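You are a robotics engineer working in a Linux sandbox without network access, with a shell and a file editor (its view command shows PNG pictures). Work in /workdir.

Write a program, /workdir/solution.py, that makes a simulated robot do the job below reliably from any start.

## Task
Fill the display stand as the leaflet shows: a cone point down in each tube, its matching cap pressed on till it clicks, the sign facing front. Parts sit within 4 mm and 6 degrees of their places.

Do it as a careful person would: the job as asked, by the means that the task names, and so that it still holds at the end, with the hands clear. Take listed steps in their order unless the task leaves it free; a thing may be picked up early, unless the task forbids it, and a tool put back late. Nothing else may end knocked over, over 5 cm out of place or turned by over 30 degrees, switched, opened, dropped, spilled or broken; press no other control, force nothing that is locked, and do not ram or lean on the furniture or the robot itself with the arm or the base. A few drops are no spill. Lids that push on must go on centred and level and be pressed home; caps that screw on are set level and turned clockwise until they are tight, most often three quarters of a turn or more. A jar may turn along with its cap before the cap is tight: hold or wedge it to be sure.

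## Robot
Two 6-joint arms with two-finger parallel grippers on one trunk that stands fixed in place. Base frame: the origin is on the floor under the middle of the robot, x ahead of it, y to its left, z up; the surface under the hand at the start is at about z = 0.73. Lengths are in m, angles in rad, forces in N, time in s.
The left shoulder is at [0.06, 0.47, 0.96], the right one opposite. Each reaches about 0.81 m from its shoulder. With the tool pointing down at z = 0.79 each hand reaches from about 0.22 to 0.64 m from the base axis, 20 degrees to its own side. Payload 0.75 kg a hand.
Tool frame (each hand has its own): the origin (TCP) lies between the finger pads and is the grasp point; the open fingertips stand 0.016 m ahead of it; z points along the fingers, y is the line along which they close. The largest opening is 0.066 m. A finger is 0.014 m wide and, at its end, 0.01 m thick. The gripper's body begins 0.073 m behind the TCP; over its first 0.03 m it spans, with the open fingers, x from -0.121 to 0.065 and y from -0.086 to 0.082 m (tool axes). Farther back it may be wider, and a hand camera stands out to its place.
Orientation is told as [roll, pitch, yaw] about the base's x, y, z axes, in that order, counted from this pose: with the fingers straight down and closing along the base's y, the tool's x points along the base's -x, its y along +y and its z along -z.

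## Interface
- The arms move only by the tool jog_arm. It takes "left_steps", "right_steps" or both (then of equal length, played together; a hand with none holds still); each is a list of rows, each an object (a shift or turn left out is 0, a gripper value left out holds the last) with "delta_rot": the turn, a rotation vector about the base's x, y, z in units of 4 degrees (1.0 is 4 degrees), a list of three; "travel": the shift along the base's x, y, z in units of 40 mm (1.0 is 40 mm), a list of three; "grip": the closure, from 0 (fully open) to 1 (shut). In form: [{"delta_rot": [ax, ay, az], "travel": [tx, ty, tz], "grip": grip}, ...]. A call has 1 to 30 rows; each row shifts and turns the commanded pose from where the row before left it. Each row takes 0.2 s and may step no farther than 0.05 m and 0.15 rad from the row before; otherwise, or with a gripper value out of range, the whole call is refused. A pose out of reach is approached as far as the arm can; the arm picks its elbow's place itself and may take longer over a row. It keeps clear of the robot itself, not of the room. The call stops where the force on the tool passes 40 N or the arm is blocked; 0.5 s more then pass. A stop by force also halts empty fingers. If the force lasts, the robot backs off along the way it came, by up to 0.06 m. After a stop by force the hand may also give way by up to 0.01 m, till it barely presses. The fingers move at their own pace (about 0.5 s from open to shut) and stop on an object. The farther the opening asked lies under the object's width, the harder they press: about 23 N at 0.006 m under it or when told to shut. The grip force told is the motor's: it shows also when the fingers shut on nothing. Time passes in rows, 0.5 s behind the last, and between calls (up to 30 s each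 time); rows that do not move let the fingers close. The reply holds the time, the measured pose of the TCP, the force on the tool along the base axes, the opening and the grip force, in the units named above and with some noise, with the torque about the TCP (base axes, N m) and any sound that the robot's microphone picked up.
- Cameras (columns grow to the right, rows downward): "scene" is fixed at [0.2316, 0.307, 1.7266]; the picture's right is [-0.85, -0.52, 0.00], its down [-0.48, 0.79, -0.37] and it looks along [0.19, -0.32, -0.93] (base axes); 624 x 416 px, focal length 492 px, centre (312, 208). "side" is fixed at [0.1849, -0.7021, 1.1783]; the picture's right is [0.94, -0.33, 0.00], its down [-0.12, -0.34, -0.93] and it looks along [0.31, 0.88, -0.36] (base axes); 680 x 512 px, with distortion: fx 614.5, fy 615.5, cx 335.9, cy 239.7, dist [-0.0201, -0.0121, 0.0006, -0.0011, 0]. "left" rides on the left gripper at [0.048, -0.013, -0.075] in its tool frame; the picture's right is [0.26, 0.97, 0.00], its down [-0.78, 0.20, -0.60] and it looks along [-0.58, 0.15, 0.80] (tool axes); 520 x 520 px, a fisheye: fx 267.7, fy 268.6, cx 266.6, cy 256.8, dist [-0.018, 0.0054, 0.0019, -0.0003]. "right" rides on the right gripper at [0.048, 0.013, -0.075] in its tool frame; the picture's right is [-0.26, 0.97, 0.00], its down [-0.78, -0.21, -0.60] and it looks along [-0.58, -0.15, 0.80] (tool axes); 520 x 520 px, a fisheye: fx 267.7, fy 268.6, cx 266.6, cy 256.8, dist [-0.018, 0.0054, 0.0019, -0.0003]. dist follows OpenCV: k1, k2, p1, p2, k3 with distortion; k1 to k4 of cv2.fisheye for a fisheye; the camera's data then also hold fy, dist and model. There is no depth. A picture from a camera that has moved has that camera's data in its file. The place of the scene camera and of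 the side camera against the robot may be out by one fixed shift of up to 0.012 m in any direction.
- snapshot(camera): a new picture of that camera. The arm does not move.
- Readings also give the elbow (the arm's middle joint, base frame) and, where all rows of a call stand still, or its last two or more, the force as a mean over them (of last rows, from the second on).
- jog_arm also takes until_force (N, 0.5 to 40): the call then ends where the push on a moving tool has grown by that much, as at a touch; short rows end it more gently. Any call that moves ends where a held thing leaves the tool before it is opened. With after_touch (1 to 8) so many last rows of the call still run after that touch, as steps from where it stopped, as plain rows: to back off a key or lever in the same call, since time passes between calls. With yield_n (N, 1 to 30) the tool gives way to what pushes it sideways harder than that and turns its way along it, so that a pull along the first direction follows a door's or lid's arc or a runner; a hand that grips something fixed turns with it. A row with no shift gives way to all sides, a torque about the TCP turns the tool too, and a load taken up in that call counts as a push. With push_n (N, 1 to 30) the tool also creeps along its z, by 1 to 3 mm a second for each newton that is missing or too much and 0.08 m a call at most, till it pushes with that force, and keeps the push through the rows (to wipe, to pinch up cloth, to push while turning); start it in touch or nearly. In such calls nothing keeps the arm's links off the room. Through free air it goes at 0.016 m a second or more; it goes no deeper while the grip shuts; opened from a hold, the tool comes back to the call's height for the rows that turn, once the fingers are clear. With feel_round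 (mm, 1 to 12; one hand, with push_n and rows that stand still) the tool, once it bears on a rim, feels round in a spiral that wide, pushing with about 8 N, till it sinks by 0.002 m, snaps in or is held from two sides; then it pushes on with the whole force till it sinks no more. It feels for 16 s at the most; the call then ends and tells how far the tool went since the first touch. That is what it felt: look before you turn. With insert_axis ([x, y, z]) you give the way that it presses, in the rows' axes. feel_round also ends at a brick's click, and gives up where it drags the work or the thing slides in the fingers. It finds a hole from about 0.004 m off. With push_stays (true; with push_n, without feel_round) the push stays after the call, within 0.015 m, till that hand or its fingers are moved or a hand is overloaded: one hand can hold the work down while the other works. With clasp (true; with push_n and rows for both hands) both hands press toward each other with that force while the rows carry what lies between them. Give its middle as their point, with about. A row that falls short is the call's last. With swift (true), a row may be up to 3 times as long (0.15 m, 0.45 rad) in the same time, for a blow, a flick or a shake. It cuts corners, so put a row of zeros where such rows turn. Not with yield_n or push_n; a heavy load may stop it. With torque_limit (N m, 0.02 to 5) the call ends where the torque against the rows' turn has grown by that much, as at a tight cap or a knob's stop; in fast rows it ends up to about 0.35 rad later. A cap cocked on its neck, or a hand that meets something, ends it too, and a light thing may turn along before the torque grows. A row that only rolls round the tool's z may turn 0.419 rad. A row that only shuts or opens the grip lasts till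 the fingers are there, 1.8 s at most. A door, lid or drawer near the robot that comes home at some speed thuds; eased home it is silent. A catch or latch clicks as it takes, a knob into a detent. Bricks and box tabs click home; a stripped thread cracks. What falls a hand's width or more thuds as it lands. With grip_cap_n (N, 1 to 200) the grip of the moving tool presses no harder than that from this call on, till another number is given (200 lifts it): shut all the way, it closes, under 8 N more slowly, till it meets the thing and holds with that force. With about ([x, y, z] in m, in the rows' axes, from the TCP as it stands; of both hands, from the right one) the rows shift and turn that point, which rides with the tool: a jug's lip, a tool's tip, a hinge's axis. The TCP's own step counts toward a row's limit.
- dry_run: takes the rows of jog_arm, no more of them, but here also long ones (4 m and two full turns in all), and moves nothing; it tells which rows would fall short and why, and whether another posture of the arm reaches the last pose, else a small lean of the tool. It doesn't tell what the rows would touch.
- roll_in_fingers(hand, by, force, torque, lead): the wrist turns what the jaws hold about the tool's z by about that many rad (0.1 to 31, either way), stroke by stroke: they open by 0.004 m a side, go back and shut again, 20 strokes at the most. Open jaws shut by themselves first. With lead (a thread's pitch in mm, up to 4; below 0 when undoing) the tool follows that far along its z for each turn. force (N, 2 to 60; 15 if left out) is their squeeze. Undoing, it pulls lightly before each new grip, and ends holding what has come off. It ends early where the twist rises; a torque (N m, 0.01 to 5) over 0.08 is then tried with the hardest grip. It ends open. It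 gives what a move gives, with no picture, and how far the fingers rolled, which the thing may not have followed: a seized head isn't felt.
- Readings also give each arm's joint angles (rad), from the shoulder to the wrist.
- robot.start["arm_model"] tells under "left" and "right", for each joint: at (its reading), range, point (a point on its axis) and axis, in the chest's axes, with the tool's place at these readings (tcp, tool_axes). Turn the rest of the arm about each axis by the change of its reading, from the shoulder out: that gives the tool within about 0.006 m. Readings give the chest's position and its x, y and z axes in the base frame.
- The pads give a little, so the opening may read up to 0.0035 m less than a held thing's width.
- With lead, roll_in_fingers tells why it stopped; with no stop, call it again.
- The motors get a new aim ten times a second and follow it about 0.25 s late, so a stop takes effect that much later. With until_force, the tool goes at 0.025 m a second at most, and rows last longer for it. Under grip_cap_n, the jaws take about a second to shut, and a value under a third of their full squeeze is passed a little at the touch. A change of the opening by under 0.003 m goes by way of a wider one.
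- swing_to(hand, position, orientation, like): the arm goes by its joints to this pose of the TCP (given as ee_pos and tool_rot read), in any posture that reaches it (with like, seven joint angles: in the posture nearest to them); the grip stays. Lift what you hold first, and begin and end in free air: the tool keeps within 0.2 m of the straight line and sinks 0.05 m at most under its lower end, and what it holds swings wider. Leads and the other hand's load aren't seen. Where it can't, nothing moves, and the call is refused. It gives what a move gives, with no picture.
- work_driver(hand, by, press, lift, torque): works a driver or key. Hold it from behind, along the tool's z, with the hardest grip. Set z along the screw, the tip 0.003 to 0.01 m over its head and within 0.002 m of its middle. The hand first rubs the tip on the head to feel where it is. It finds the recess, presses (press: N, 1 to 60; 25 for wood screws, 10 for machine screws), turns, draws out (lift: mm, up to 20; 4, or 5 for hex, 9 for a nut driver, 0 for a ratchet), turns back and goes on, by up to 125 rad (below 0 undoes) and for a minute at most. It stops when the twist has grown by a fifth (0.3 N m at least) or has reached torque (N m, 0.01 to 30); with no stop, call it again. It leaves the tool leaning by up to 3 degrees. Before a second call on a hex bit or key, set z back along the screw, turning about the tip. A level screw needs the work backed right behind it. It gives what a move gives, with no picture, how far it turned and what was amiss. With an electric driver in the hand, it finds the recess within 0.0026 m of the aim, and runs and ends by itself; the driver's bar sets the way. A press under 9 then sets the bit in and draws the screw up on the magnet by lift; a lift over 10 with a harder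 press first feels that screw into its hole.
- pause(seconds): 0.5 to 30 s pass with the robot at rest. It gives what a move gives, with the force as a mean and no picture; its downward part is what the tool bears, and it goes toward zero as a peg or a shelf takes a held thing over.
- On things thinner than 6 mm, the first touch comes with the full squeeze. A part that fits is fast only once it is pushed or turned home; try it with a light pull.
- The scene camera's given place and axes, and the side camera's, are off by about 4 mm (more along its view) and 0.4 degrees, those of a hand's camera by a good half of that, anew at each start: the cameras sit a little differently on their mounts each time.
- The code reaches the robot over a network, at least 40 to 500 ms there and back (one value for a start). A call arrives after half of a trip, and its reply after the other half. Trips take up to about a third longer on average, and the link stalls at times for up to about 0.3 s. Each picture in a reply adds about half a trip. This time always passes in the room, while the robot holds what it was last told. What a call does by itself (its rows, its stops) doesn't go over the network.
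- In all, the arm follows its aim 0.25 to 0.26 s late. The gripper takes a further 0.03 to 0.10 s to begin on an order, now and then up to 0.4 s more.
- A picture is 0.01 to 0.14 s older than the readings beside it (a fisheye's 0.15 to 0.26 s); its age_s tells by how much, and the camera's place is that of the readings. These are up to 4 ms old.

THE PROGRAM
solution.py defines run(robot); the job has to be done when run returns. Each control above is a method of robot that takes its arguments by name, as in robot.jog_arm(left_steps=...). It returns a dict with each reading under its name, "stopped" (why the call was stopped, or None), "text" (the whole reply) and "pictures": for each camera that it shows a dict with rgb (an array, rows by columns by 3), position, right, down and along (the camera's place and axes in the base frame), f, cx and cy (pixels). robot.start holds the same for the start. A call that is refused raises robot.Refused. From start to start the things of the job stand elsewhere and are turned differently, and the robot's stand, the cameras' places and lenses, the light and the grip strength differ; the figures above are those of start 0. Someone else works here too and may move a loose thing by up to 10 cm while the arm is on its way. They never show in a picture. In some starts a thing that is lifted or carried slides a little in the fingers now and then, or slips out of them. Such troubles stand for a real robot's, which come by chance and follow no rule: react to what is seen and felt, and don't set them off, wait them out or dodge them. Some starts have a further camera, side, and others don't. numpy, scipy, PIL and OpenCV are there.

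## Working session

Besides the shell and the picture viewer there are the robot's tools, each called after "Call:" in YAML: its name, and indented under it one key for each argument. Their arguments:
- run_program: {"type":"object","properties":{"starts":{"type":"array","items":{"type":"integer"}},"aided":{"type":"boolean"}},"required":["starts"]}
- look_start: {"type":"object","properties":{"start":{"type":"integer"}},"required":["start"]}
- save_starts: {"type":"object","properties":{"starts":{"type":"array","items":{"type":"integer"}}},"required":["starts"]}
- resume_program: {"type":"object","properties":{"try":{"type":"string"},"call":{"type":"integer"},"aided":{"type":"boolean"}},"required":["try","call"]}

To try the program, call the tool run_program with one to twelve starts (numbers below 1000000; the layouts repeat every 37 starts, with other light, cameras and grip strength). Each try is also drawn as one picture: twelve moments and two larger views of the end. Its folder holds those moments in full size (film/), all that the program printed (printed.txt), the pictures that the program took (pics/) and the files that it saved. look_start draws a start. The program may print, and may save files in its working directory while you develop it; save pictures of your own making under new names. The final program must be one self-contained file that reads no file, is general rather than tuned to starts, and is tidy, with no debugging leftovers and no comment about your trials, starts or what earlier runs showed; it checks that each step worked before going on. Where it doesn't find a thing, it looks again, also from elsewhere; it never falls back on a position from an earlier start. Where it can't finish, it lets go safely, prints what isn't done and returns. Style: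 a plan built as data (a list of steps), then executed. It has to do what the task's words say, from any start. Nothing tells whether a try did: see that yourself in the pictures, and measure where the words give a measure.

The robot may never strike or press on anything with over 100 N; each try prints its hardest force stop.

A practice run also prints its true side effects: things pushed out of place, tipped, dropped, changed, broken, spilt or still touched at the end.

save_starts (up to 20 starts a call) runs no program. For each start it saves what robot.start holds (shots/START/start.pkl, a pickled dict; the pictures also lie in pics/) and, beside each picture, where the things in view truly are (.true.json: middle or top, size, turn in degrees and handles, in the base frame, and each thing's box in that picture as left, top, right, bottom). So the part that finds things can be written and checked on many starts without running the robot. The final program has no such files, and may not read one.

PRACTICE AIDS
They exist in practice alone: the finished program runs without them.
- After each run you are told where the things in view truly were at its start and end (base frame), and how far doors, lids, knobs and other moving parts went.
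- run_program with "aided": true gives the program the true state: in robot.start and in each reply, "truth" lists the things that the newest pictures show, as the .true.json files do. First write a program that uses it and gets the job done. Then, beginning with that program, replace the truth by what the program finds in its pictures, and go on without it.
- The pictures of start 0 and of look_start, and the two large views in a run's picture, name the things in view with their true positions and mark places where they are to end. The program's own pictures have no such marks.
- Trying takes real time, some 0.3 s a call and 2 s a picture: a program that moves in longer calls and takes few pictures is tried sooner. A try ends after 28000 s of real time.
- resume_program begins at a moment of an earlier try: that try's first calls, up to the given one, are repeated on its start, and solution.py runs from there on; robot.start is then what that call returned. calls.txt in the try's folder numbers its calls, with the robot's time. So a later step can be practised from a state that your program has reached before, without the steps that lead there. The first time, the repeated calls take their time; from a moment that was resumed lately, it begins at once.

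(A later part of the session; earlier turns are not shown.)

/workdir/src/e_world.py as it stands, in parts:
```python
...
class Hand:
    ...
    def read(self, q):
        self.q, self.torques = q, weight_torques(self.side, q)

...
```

```bash
cd /workdir && sed -n 1,172p src/f_find.py; cat ed.py; grep -h -A3 "fetch sign" runs/*/log.txt >/dev/null; python - <<'E'
import glob,re
v=[]
for f in glob.glob('/workdir/runs/*/log.txt'):
    t=open(f).read()
    if '== stand the sign' not in t: continue
    t=t[t.index('== stand the sign'):]
    v+=[(float(a),float(b),f[14:26]) for a,b in re.findall(r'jaws ([\d.]+) F ([\d.]+)',t) if float(b)>5]
print(sorted(v)[:12],len(v),sorted(v)[-5:])
E
```

```text
from e_world import *  # DEV

# ----------------------------------------------------------- finding things
#
# A picture is redrawn as seen from straight above, once for each level at which a shape has marks.
# The marks (edges and patches of colour) are then tried at every place and turn.

CELL = 0.0025
WORK_AREA = np.array([(0.16, -0.5), (0.9, 0.56)])
HUES = {"green": 2.41, "brown": 0.47, "yellow": 0.98, "pink": -0.52}
GREYS = {"slate": (-0.55, 0.35), "paper": (0.25, 0.55), "white": (0.3, 1.5)}
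COLOURS = ("brown", "white", "pink")
PINCHED = np.array([0.001, 0.0003, 0.001, 0.007, 0.03, 0])
SWUNG = np.array([0.0008, 0.0003, 0.0008, 0.007, 0.04, 0])
SLID = np.array([0.002, 0.0003, 0.006, 0.007, 0.04, 0])
SHIFTS = [(swing, SWUNG, 2) for swing in (0, 0.1, -0.1, 0.2, -0.2, 0.32, -0.32, 0.45, -0.45, 0.6, -0.6)] + [(0, SLID, 9)]


def likeness(tones, colour):
    """How well tones match a named colour, from 0 to 1."""
    red, green, blue = np.moveaxis(tones, -1, 0)
    a, b = red - (green + blue) / 2, 0.866 * (green - blue)
    light = (red + green + blue) / 3
    if colour == "dark":
        return np.clip(-light / 0.5, 0, 1)
    grey = 1 / (1 + (a * a + b * b) / 0.14 ** 2)
    if colour in HUES:
        return (1 - grey) * np.exp(-np.square(wrap(np.arctan2(b, a) - HUES[colour]) / 0.45))
    level, spread = GREYS[colour]
    return grey * np.exp(-np.square((light - level) / spread))


def whiteness(tones):
    """How white the small things in a chart are. Shadows are dark and tinted, so each is judged against its ground."""
    above = tones - cv2.morphologyEx(tones, cv2.MORPH_OPEN, np.ones((15, 15)))
    return likeness(above, "white") * np.clip(above.mean(-1) / 0.08, 0, 1) * (np.ptp(tones, axis=-1) < 0.3)


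def colour_at(view, P):
    """The name of the colour that these points show, or None. Glare bleaches it, so the reddest third of them decides."""
    P = P[view.clear(P)]
    if len(P) < 9:
        return None
    tones = view.tones_at(P)
    tone = np.median(tones[np.argsort(tones[:, 1:].min(1) - tones[:, 0])[:len(P) // 3]], 0)
    if np.ptp(tone) < 0.45:
        return "white"
    return next((colour for colour in ("brown", "pink") if likeness(tone, colour) > 0.35), None)


def cone_colour(view, cone):
    flank = [ring(z * UP, 0.043 * z, n=6) for z in np.linspace(0.07, 0.1, 5)]
    hollow = [ring(CONE.height * UP, radius, n=8) for radius in (0.0015, 0.004)]
    P = apply(cone.pose(), np.concatenate(flank + hollow)[:, 0])
    return colour_at(view, P[~view.world.hidden(view.camera()[:3, 3], P, cone)])


def print_share(view, sign, side):
    """The share of one of the sign's faces that is darker than what lies round it."""
    x, z = np.meshgrid(np.arange(-0.038, 0.0385, 0.0005), np.arange(0.012, 0.0385, 0.0005))
    P = apply(sign.pose(), np.dstack([x, np.full_like(x, side * 0.0015), z]))
    light = view.tones_at(P).mean(-1)
    return float(np.mean((cv2.morphologyEx(light, cv2.MORPH_CLOSE, np.ones((15, 15))) - light > 0.1) & view.clear(P)))


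class Charts:
    """What a view shows over an area of the table, level by level, apart from the bodies that are known."""

    def __init__(self, view, area):
        self.view, self.charts = view, {}
        self.grid = np.stack(np.meshgrid(*(np.arange(a, b, CELL) for a, b in area.T), indexing="ij"), -1)
        self.taken = view.mask.copy()
        for body in view.world.bodies:
            P = apply(inv(view.camera()) @ body.pose(), body.shape.skin)
            if P[:, 2].min() > 0:
                cv2.fillConvexPoly(self.taken, cv2.convexHull(view.picture.pixels(P).astype(np.int32)), 1)

    def chart(self, level, feature):
        """The match with a colour's name, or with an edge's direction in twelfths of a half turn."""
        if level not in self.charts:
            P = np.dstack([self.grid, np.full(self.grid.shape[:2], TABLE + level)])
            px = self.view.picture.project(self.view.camera(), P).astype(np.float32)
            tones = read_at(self.view.tones, px)
            slopes = [cv2.Sobel(tones, -1, *order, scale=0.125) for order in ((0, 1), (1, 0))]
            clear = in_frame(self.view.picture, px) & (read_at(self.taken, px) == 0)
            self.charts[level] = {"tones": tones, "slopes": slopes, "clear": clear}
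        known = self.charts[level]
        if feature not in known:
            known[feature] = np.where(known["clear"], self.match(known, feature), 0.2).astype(np.float32)
        return known[feature]

    @staticmethod
    def match(known, feature):
        tones = known["tones"]
        if feature in COLOURS:
            white = whiteness(tones)
            return white if feature == "white" else (1 - white) * likeness(tones, feature)
        if isinstance(feature, str):
            return likeness(tones, feature)
        c, s = np.float32([np.cos(feature * np.pi / 12), np.sin(feature * np.pi / 12)])
        dx, dy = known["slopes"]
        across, along = np.square(c * dy - s * dx).mean(-1), np.square(c * dx + s * dy).mean(-1)
        return across / (across + 2 * along + 0.03 ** 2)


def search(view, edges, patches, turns, area=WORK_AREA, count=3):
    """The best (score, pose) for marks that stand on the table within an area."""
    points = np.concatenate([edges[:, 0]] + [P for _, P in patches])
    pad = int(np.linalg.norm(points[:, :2], axis=1).max() / CELL) + 2
    charts = Charts(view, area + pad * CELL * np.array([[-1], [1]]))
    rows, columns = np.array(charts.grid.shape[:2]) - 2 * pad

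    def mean(P, features):
        total = np.zeros((rows, columns), np.float32)
        for (x, y, z), feature in zip(P, features):
            i, j = pad + round(x / CELL), pad + round(y / CELL)
            total += charts.chart(round(z / 0.004) * 0.004, feature)[i:i + rows, j:j + columns]
        return total / len(P)

    edges = edges[::1 + len(edges) // 100]
    best, best_turn = np.zeros((2, rows, columns), np.float32)
    for turn in turns:
        T = flat_pose(0, 0, turn, 0)
        turned = moved(T, edges)
        directions = np.round(np.arctan2(turned[:, 1, 1], turned[:, 1, 0]) * 12 / np.pi).astype(int) % 12
        score = mean(turned[:, 0], directions.tolist())
        for colour, P in patches:
            score *= np.sqrt(mean(apply(T, P), [colour] * len(P)))
        best_turn[score > best] = turn
        best = np.maximum(best, score)
    peaks = np.argwhere((best == ndimage.maximum_filter(best, 7)) & (best > 0.1))
    peaks = peaks[np.argsort(-best[tuple(peaks.T)])[:count]]
    return [(float(best[i, j]), flat_pose(*charts.grid[i + pad, j + pad], best_turn[i, j], TABLE)) for i, j in peaks]


def stances(shape):
    """The poses in which a shape is sought on the table, each from the point under its middle. A cone may also lie."""
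    slope = (CONE.r_top - CONE.r_foot) / CONE.height
    lying = pose(rot([0, np.pi / 2 - slope, 0]), [-CONE.height / 2, 0, CONE.r_foot])
    return [np.eye(4), lying] if shape is CONE else [np.eye(4)]


def marks(body, stance):
    """The edges, patches and turns by which a body in this stance is sought."""
    shape, top = body.shape, body.shape.height * UP
    turns = np.arange(0, 2 * np.pi / shape.symmetry, np.pi / 36)
    if shape is CAP:
        return ring(top, CAP.r_top, n=24), [(body.colour, ring(top, 0.006, n=8)[:, 0])] * 2, [0.0]
    if shape is CONE:
        axis = apply(stance, np.linspace(0.1 * top, 0.95 * top, 12))
        edges = moved(stance, CONE.outline(apply(inv(stance), UP)))
        return edges, [(body.colour, axis)] * 2, turns if stance[2, 2] < 1 else [0.0]
    return shape.top_edges, shape.patches, turns


def around(point, radius):
    return np.clip(point[:2] + [[-radius], [radius]], *WORK_AREA)


def find(view, body, area=WORK_AREA, shunned=()):
    """Seek a lost body in a view and put it where its outline fits best; of like turns, in the one nearest to its last."""
    world, shape, last_seen = view.world, body.shape, body.last_seen
    yaw = 0.0 if last_seen is None else yaw_of(last_seen)

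    def attempt(T, stance):
        turn = yaw + wrap(shape.symmetry * (yaw_of(T) - yaw)) / shape.symmetry
        is_round = isinstance(shape, Rod) and stance[2, 2] == 1
        doubt = np.array([[0.05, 0.05, 0], [0, 0, 0 if is_round else 0.3]]) @ np.abs(stance[:3, :3]).round()
        body.put(None, flat_pose(*T[:2, 3], turn, TABLE) @ stance, doubt.ravel(), pivot=inv(stance)[:3, 3])
        world.pin(view, body, (0.004, 0.05))
        return world.sight(view, body)

def sub(f,a,b):
    p='/workdir/src/'+f; s=open(p).read(); assert s.count(a)==1,(f,s.count(a),a[:60]); open(p,'w').write(s.replace(a,b))
[(0.0, 22.1, '035_start434'), (1.5, 32.1, '035_start471'), (1.5, 32.7, '020_start125'), (1.5, 33.0, '022_start159'), (1.5, 33.5, '022_start172'), (1.6, 33.0, '019_start101'), (1.6, 33.1, '031_start236'), (1.6, 33.7, '022_start132'), (1.7, 23.1, '031_start232'), (1.7, 26.3, '019_start104'), (1.7, 29.5, '021_start149'), (1.7, 31.0, '022_start164')] 76 [(2.2, 20.2, '031_start377'), (2.2, 26.9, '031_start235'), (2.3, 25.8, '020_start148'), (2.3, 29.4, '021_start156'), (6.8, 5.1, '020_start148')]
```

```bash
cd /workdir && ls && wc -l src/*.py && cat build.py && cat ed.py
```

```text
__pycache__
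build.py
cand1.py
cand_027.py
cand_029.py
cand_032.py
caps.pkl
caps2.pkl
dev.py
devsol.py
droptest.py
dump.py
e1.py
e2.py
e3.py
e4.py
e5.py
e6.py
ed.py
endviews.py
exp.py
fing.pkl
geomfit.py
good_026.py
good_027.py
good_032.py
held.py
m0.txt
m1.txt
m2.txt
mont.py
multi.py
pics
plot.py
runs
shots
show.py
solution.py
src
src_bak1
src_bak2
src_bak3
src_bak4
src_bak5
src_bak6
start0
stats.py
t1.py
t10.py
t11.py
t12.py
t13.py
t14.py
t15.py
t16.py
t17.py
t18.py
t19.py
t2.py
t20.py
t21.py
t22.py
t23.py
t24.py
t25.py
t26.py
t27.py
t28.py
t29.py
t3.py
t30.py
t31.py
t32.py
t33.py
t34.py
t35.py
t36.py
t37.py
t38.py
t39.py
t4.py
t40.py
t41.py
t42.py
t43.py
t44.py
t45.py
t46.py
t47.py
t48.py
t49.py
t5.py
t50.py
t51.py
t52.py
t53.py
t54.py
t55.py
t56.py
t57.py
t58.py
t59.py
t6.py
t60.py
t61.py
t62.py
t63.py
t64.py
t65.py
t66.py
t67.py
t68.py
t69.py
t7.py
t70.py
t71.py
t72.py
t73.py
t74.py
t75.pkl
t75.py
t76.py
t77.py
t78.py
t79.py
t8.py
t80.py
t81.py
t82.py
t83.py
t84.py
t85.py
t86.py
t87.py
t88.py
t89.py
t9.py
t90.pkl
t90.py
t91.py
t92.py
t93.py
t94.py
t95.py
t96.py
truth.py
v
   149 src/a_geom.py
    73 src/b_kin.py
   166 src/c_edges.py
   179 src/d_shapes.py
   349 src/e_world.py
   221 src/f_find.py
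   190 src/g_arm.py
   343 src/h_plan.py
   229 src/i_cell.py
   459 src/j_job.py
    45 src/tracer.py
  2403 total
import glob,re,sys
out=[]
for f in sorted(glob.glob('/workdir/src/[a-z]_*.py')):
    L=[l for l in open(f).read().splitlines() if not l.rstrip().endswith('# DEV')]
    out.append('\n'.join(L).strip('\n'))
s='\n\n\n'.join(out)+'\n'
s=re.sub(r'\n{4,}','\n\n\n',s)
assert 'trace(' not in s and 'DEV' not in s
open(sys.argv[1] if len(sys.argv)>1 else '/workdir/solution.py','w').write(s)
print(len(s.splitlines()),'lines, longest',max(map(len,s.splitlines())))
def sub(f,a,b):
    p='/workdir/src/'+f; s=open(p).read(); assert s.count(a)==1,(f,s.count(a),a[:60]); open(p,'w').write(s.replace(a,b))
```

```bash
cd /workdir && cat src/a_geom.py src/e_world.py
```

```text
"""Fill the display stand: tubes, cones, caps and sign, in the leaflet's order."""
import contextlib
import itertools
from dataclasses import dataclass
from functools import cached_property, lru_cache

import cv2
import numpy as np
from scipy import ndimage, optimize
from scipy.spatial import ConvexHull, cKDTree
from scipy.spatial.transform import Rotation


class Trouble(Exception):
    """A step did not go as planned."""


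# ---------------------------------------------------------------- geometry

UP = np.array([0.0, 0.0, 1.0])
TOOL_DOWN = np.diag([-1.0, 1.0, -1.0])


def first(items):
    return items[0]


def unit(v):
    v = np.asarray(v, float)
    return v / np.maximum(np.linalg.norm(v, axis=-1, keepdims=True), 1e-12)


def wrap(a):
    return (a + np.pi) % (2 * np.pi) - np.pi


def rot(v):
    return cv2.Rodrigues(np.asarray(v, float))[0]


def rotvec(R):
    return Rotation.from_matrix(R).as_rotvec()


def pose(R=None, p=(0, 0, 0)):
    T = np.eye(4)
    if R is not None:
        T[:3, :3] = R
    T[:3, 3] = p
    return T


def flat_pose(x, y, yaw, z):
    return pose(rot([0, 0, yaw]), [x, y, z])


def yaw_of(T):
    return np.arctan2(T[1, 0], T[0, 0])


def inv(T):
    return pose(T[:3, :3].T, -T[:3, :3].T @ T[:3, 3])


def apply(T, P):
    return np.asarray(P, float) @ T[:3, :3].T + T[:3, 3]


def shifted(T, d):
    return pose(T[:3, :3], T[:3, 3] + d)


def nudged(T, v):
    """T shifted by v[:3] and turned about its own origin by v[3:], in the outer axes."""
    return pose(rot(v[3:]) @ T[:3, :3], T[:3, 3] + v[:3])


def gap(A, B):
    """The shift and turn that take A to B."""
    return np.r_[B[:3, 3] - A[:3, 3], rotvec(B[:3, :3] @ A[:3, :3].T)]


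def tool_axes(heading, tilt):
    """Fingers pointing along the heading, tilted up from straight down; the jaws close level."""
    return rot([0, 0, heading]) @ rot([0, -tilt, 0]) @ TOOL_DOWN


def nearest_rotation(M):
    U, _, Vt = np.linalg.svd(M)
    return U @ Vt


class Picture:
    """A picture with its lens; T is the camera's pose as the robot tells it."""

    def __init__(self, data):
        self.rgb = np.ascontiguousarray(data["rgb"])
        self.height, self.width = self.rgb.shape[:2]
        self.focal = np.array([data["f"], data.get("fy", data["f"])], float)
        self.centre = np.array([data["cx"], data["cy"]], float) - 0.5
        self.fisheye = data.get("model") == "fisheye"
        self.dist = np.array(data.get("dist", np.zeros(5)), float)
        axes = np.column_stack([data["right"], data["down"], data["along"]])
        self.T = pose(nearest_rotation(axes), data["position"])

    def _fisheye_radius(self, angle):
        s, k = angle * angle, self.dist
        return angle * (1 + s * (k[0] + s * (k[1] + s * (k[2] + s * k[3]))))

    def _distort(self, xy):
        k1, k2, p1, p2, k3 = self.dist
        x, y = xy[..., 0], xy[..., 1]
        s = np.minimum(x * x + y * y, 1.5)
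        g = 1 + s * (k1 + s * (k2 + s * k3))
        return np.stack([x * g + 2 * p1 * x * y + p2 * (s + 2 * x * x),
                         y * g + p1 * (s + 2 * y * y) + 2 * p2 * x * y], -1)

    def pixels(self, P):
        """Pixels of points given in the camera's axes."""
        if self.fisheye:
            r = np.maximum(np.hypot(P[..., 0], P[..., 1]), 1e-9)
            angle = np.minimum(np.arctan2(r, P[..., 2]), 1.6)
            xy = P[..., :2] * (self._fisheye_radius(angle) / r)[..., None]
        else:
            xy = self._distort(P[..., :2] / np.maximum(P[..., 2:], 1e-3))
        return xy * self.focal + self.centre

    def rays(self, px):
        """Unit rays of pixels, in the camera's axes."""
        xy = (np.asarray(px, float) - self.centre) / self.focal
        if self.fisheye:
            r = np.maximum(np.linalg.norm(xy, axis=-1), 1e-9)
            angle = r.copy()
            for _ in range(5):
                angle = angle + r - self._fisheye_radius(angle)
            return np.concatenate([xy * (np.sin(angle) / r)[..., None], np.cos(angle)[..., None]], -1)
        plain = xy.copy()
        for _ in range(5):
            plain = plain + xy - self._distort(plain)
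        return unit(np.concatenate([plain, np.ones_like(plain[..., :1])], -1))

    def project(self, camera, P):
        return self.pixels((np.asarray(P, float) - camera[:3, 3]) @ camera[:3, :3])

    def on_level(self, camera, px, z):
        """Where the rays of pixels meet the level z."""
        d = self.rays(px) @ camera[:3, :3].T
        reach = (z - camera[2, 3]) / np.minimum(d[..., 2], -1e-3)
        return camera[:3, 3] + d * reach[..., None]
from d_shapes import *  # DEV

# ------------------------------------------------------ what is known of the room
#
# One Gaussian state holds the errors of both arms' readings and of every body's place.
# Each outline that is fitted to a picture narrows it.


class Body:
    """A thing whose pose is told in its parent's axes (None: the room's). It has no place till it is put."""

    def __init__(self, world, name, shape, colour=None):
        self.world, self.name, self.shape, self.colour = world, name, shape, colour
        self.slot = world.allot(np.ones(6))
        self.parent = self.local = self.pivot = None
        self.home, self.last_seen, self.not_at = None, None, []
        world.things.append(self)

    def put(self, parent, local, doubt, pivot=(0, 0, 0)):
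        """Give the body a place, in doubt by shifts along its own axes and turns about the pivot."""
        self.parent, self.local, self.pivot = parent, local, np.array(pivot, float)
        self.world.reset(self.slot, np.maximum(doubt, 1e-5))

    def lose(self):
        if self.known:
            self.last_seen = self.pose()
        self.parent = self.local = None

    def miss(self):
        """Give up a place that has proved wrong."""
        self.not_at.append((self.foot + self.top) / 2)
        self.lose()

    @property
    def known(self):
        return self.local is not None and (not isinstance(self.parent, Body) or self.parent.known)

    def local_pose(self, x=None):
        if self.local is None:
            raise Trouble(f"the place of the {self.name} is not known")
        error = (self.world.x if x is None else x)[self.slot]
        R = rot(error[3:])
        return self.local @ pose(R, error[:3] + self.pivot - R @ self.pivot)

    def pose(self, x=None):
        return self.local_pose(x) if self.parent is None else self.parent.pose(x) @ self.local_pose(x)

    def slots(self):
        return self.slot if self.parent is None else np.r_[self.slot, self.parent.slots()]

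    @property
    def foot(self):
        return self.pose()[:3, 3]

    @property
    def top(self):
        return apply(self.pose(), self.shape.height * UP)


class Hand:
    """Where a tool and its camera truly are, given the joints' readings."""

    def __init__(self, world, side):
        self.world, self.side = world, side
        self.offsets = world.allot([0.012, 0.015, 0.015, 0.05, 0.05, 0.05])
        self.sag = world.allot([0.002] * 4)
        self.base = world.allot([0.002, 0.002, 0.003, 0.008, 0.008, 0.001])
        self.mount = world.allot([0.002] * 3 + [0.003] * 3)
        self.stray_doubt = np.array([0.0006] * 3 + [0.002] * 3)
        self.stray = world.allot(self.stray_doubt)
        self.q, self.torques, self.opening, self.seen_at = np.zeros(6), np.zeros(6), FULL_OPENING, np.eye(4)

    def read(self, q):
        self.q, self.torques = q, weight_torques(self.side, q)

    def pose(self, x=None, q=None):
        x = self.world.x if x is None else x
        q, torques = (self.q, self.torques) if q is None else (q, weight_torques(self.side, q))
        q = q + x[self.offsets]
        q[1:5] += x[self.sag] * torques[1:5]
        T = shifted(forward(self.side, q), -SHOULDER[self.side])
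        T = shifted(pose(rot(x[self.base][3:]), x[self.base][:3]) @ T, SHOULDER[self.side])
        return nudged(T, x[self.stray])

    def slots(self):
        return np.r_[self.offsets, self.sag, self.base, self.stray]

    def balls(self):
        """The centres and radii of balls that roughly cover the arm."""
        places = chain(self.side, self.q)[1]
        links = np.concatenate([np.linspace(places[1], places[2], 9), np.linspace(places[2], places[4], 9)])
        return np.r_[links, apply(self.pose(), HAND_BALLS[:, :3])], np.r_[[0.045] * 18, HAND_BALLS[:, 3]]

    def lens(self, x=None):
        return nudged(CAMERA_MOUNT[self.side], (self.world.x if x is None else x)[self.mount])

    def joints_for(self, T, near=None):
        """The readings at which the tool truly has this pose; None where it is out of reach."""
        q = inverse(self.side, T, near)
        for _ in range(3):
            if q is not None:
                q = inverse(self.side, T @ inv(self.pose(q=q)) @ forward(self.side, q), near)
        return q

    def wander(self):
        """What the model leaves unexplained holds only near the pose at which it was seen."""
        T = forward(self.side, self.q)
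        way = gap(self.seen_at, T)
        kept = 0.97 * np.exp(-np.linalg.norm(way[:3]) / 0.15 - np.linalg.norm(way[3:]) / 0.8)
        self.world.fade(self.stray, kept, self.stray_doubt)
        self.seen_at = T


class View:
    """A picture from a camera that is fixed in the room, whose place is in doubt by the state's slot."""

    is_fixed = True

    def __init__(self, world, picture, slot):
        self.world, self.picture, self.slot = world, picture, slot
        self.mask = np.zeros((picture.height, picture.width), np.uint8)
        self.mask_arms(world.hands.values())

    def camera(self, x=None):
        return nudged(self.picture.T, (self.world.x if x is None else x)[self.slot])

    def slots(self):
        return self.slot

    def mask_arms(self, hands):
        back = inv(self.camera())
        for hand in hands:
            centres, radii = hand.balls()
            centres = apply(back, centres)
            for centre, radius, px in zip(centres, radii, self.picture.pixels(centres)):
                if centre[2] > 0.02:
                    size = self.picture.focal[0] * radius / np.linalg.norm(centre)
                    cv2.circle(self.mask, (int(px[0]), int(px[1])), int(size) + 2, 1, -1)

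    def clear(self, P):
        """Which points of the room are in the picture and not behind the robot."""
        px = self.picture.project(self.camera(), P)
        return in_frame(self.picture, px) & (read_at(self.mask, px) == 0)

    @cached_property
    def tones(self):
        """The logarithms of the picture's colours, counted from the grey of the table."""
        tones = np.log(cv2.GaussianBlur(self.picture.rgb.astype(np.float32), (0, 0), 0.6) + 4)
        table = lattice((0.22, -0.4), (0.7, 0.5), TABLE, 0.01)
        table = table[self.clear(table)]
        if len(table) < 50:
            return tones - np.median(tones)
        found = read_at(tones, self.picture.project(self.camera(), table))
        light = found.mean(1)
        return tones - np.median(found[light >= np.percentile(light, 40)], 0)

    def tones_at(self, P):
        return read_at(self.tones, self.picture.project(self.camera(), P))


class HandView(View):
    """A picture from a hand's camera."""

    is_fixed = False

    def __init__(self, hand, picture):
        self.world, self.hand, self.picture = hand.world, hand, picture
        self.mask = np.zeros((picture.height, picture.width), np.uint8)
        for hull in hand_hulls(hand.opening)[:4]:
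            between = np.linspace(0, 1, 5)[:, None, None, None]
            cloud = (hull[:, None] * between + hull[None] * (1 - between)).reshape(-1, 3)
            cv2.fillConvexPoly(self.mask, cv2.convexHull(picture.project(hand.lens(), cloud).astype(np.int32)), 1)
        self.mask[465:] = 1
        self.mask = cv2.dilate(self.mask, np.ones((5, 5)))
        self.mask_arms(other for other in self.world.hands.values() if other is not hand)

    def camera(self, x=None):
        return self.hand.pose(x) @ self.hand.lens(x)

    def slots(self):
        return np.r_[self.hand.slots(), self.hand.mount]


@dataclass
class Sighting:
    """A fitted outline in the camera's axes, its points in the body's own, and the state that would follow from it."""
    x: np.ndarray
    P: np.ndarray
    hits: np.ndarray
    outline: np.ndarray
    points: np.ndarray
    surprise: float

    @property
    def share(self):
        return float(self.hits.mean()) if len(self.hits) else 0.0

    @property
    def score(self):
        return len(self.hits) * (self.share - 0.6)

    def stressing(self, chosen):
        """The share of the outline that was found, with some chosen samples counting for half."""
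        return (self.share + self.hits[chosen].mean()) / 2 if chosen.sum() > 3 and len(self.hits) else self.share

    @property
    def foot(self):
        return self.points[:len(self.hits), 2] < 0.002

    @property
    def foot_share(self):
        return self.stressing(self.foot)

    @property
    def contour_share(self):
        points, along = self.outline[:, 0], self.outline[:, 1]
        sides = unit(np.cross(points, along)) @ points.T
        return self.stressing(np.all(sides > -2e-4, 1) | np.all(sides < 2e-4, 1))


class World:
    def __init__(self):
        self.x, self.P = np.zeros(0), np.zeros((0, 0))
        self.things, self.table, self.platform_edge = [], None, 0.18
        self.hands = {side: Hand(self, side) for side in SIDE}

    @property
    def bodies(self):
        return [body for body in self.things if body.known]

    def note_table(self):
        """The table is sure to reach as far as the things that stand on it."""
        P = np.concatenate([apply(body.pose(), body.shape.skin) for body in self.bodies if body.shape is not LEAFLET])
        self.table = np.array([P.min(0)[:2], P.max(0)[:2]])

    def note_stop(self, T):
        """A hand that is held short of a pose near the robot has met the guard round its platform: keep farther off."""
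        if T[0, 3] < self.platform_edge + 0.12:
            self.platform_edge += 0.004

    def allot(self, doubt):
        slot = len(self.x) + np.arange(len(doubt))
        self.x, self.P = np.pad(self.x, (0, len(doubt))), np.pad(self.P, (0, len(doubt)))
        self.reset(slot, doubt)
        return slot

    def fade(self, slot, kept, doubt):
        self.x[slot] *= kept
        self.P[slot] *= kept
        self.P[:, slot] *= kept
        self.P[slot, slot] += (1 - kept ** 2) * np.square(doubt)

    def reset(self, slot, doubt):
        self.fade(slot, 0.0, doubt)

    def loosen(self, slot, doubt):
        self.P[slot, slot] += np.square(doubt)

    def accept(self, sighting):
        self.x, self.P = sighting.x, sighting.P

    def hidden(self, eye, P, subject):
        """Which points of a body lie behind another. Cones show through the tubes, and tubes round the cones."""
        out = np.zeros(P.shape[:-1], bool)
        for body in self.bodies:
            if body is not subject and {body.shape, subject.shape} != {TUBE, CONE}:
                back = inv(body.pose())
                out |= body.shape.hides(apply(back, eye), apply(back, P))
        return out

    def linearise(self, relation, slots):
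        """The covariance of a pose that depends on the state, and the state's best answer to a change in it."""
        slots, T = np.unique(slots), relation(self.x)
        H = np.zeros((6, len(self.x)))
        for k in slots:
            x = self.x.copy()
            x[k] += 1e-6
            moved_T = relation(x)
            turn = moved_T[:3, :3] @ T[:3, :3].T
            H[:, k] = np.r_[moved_T[:3, 3] - T[:3, 3], turn[2, 1], turn[0, 2], turn[1, 0]] / 1e-6
        cov = H @ self.P @ H.T + 1e-11 * np.eye(6)
        return cov, np.linalg.solve(cov, H @ self.P).T

    def pin(self, view, body, doubt):
        """Tie a body's place on the table to where a view shows it, so that it shares the camera's error."""
        camera = view.camera()
        cov, gain = self.linearise(lambda x: camera @ inv(view.camera(x)) @ body.pose(x), np.r_[view.slots(), body.slot])
        info = np.diag(np.array([1 / doubt[0], 1 / doubt[0], 0, 0, 0, 1 / doubt[1]]) ** 2)
        self.P -= gain @ (cov - np.linalg.inv(np.linalg.inv(cov) + info)) @ gain.T

    def fit(self, picture, relation, slots, outline_at, faint, sample_noise=1.0):
        """Fit an outline, whose pose in the camera's axes is relation(state)."""
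        cov, gain = self.linearise(relation, slots)

        def select(y):
            outline = outline_at(self.x + gain @ y)
            return lambda z: moved(relation(self.x + gain @ z), outline)

        fits = [fit_outline(picture, select, y, cov, (5, 2.5), faint, sample_noise)
                for y in first_guesses(picture, select, cov, faint)]
        best = max(fits, key=lambda f: f.hits.sum() - 0.5 * f.x @ np.linalg.solve(cov, f.x))
        x, P = self.x + gain @ best.x, self.P - gain @ (cov - best.cov) @ gain.T
        surprise = float(np.sqrt(best.x @ np.linalg.solve(cov, best.x)))
        return Sighting(x, P, best.hits, best.outline, apply(inv(relation(x)), best.outline[:, 0]), surprise)

    def sight(self, view, body):
        """Fit a body's outline to a view."""

        def outline_at(x):
            T, camera = body.pose(x), view.camera(x)
            outline = body.shape.outline(apply(inv(T), camera[:3, 3]))
            P = apply(view.camera() @ inv(camera) @ T, outline[:, 0])
            return outline[view.clear(P) & ~self.hidden(camera[:3, 3], apply(T, outline[:, 0]), body)]

        return self.fit(view.picture, lambda x: inv(view.camera(x)) @ body.pose(x),
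                        np.r_[view.slots(), body.slots()], outline_at, body.shape.faint)

    def sight_fingers(self, view):
        hand = view.hand
        outline = finger_outline(hand.lens()[:3, 3], hand.opening)
        return self.fit(view.picture, lambda x: inv(hand.lens(x)), hand.mount, lambda x: outline, 0.1, 0.7)


def first_guesses(picture, select, cov, faint, count=3):
    """Where the doubt spans many pixels, search it on a grid and return the likeliest starts for a fit."""
    place = select(np.zeros(6))
    outline = place(np.zeros(6))
    if len(outline) < 4:
        return [np.zeros(6)]
    thin = slice(None, None, 1 + len(outline) // 120)
    px = picture.pixels(outline[thin, 0])
    normal = unit(picture.pixels(outline[thin, 0] + 1e-4 * outline[thin, 1]) - px)[:, ::-1] * [1, -1]
    root = np.linalg.cholesky(cov)
    J = np.stack([(picture.pixels(place(1e-3 * c)[thin, 0]) - px) / 1e-3 for c in root.T], -1)
    _, spans, ways = np.linalg.svd(np.einsum("ni,nik->nk", normal, J) / np.sqrt(len(px)), full_matrices=False)
    wide = int(min(np.sum(spans > 1.2), 3))
    if wide == 0:
        return [np.zeros(6)]
    step = max(1.5, (np.prod(7 * spans[:wide]) / 20000) ** (1 / wide))
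    axes = [np.arange(-int(3.5 * s / step), int(3.5 * s / step) + 1) * step / s for s in spans[:wide]]
    grid = np.stack(np.meshgrid(*axes, indexing="ij"), -1)
    soft = cv2.GaussianBlur(np.log(picture.rgb.astype(np.float32) + 25), (0, 0), 0.6 * step + 0.4)
    at = px + np.einsum("nik,...k->...ni", J @ ways[:wide].T, grid)
    across = step * normal
    contrast = np.square(read_at(soft, at + across) - read_at(soft, at - across)).mean(-1) / (4 * faint) ** 2
    score = 0.4 * (contrast / (1 + contrast)).sum(-1) - 0.5 * np.square(grid).sum(-1)
    peaks = np.argwhere(score == ndimage.maximum_filter(score, 3))
    peaks = peaks[np.argsort(-score[tuple(peaks.T)])[:count]]
    return [root @ ways[:wide].T @ grid[tuple(k)] for k in peaks]
```

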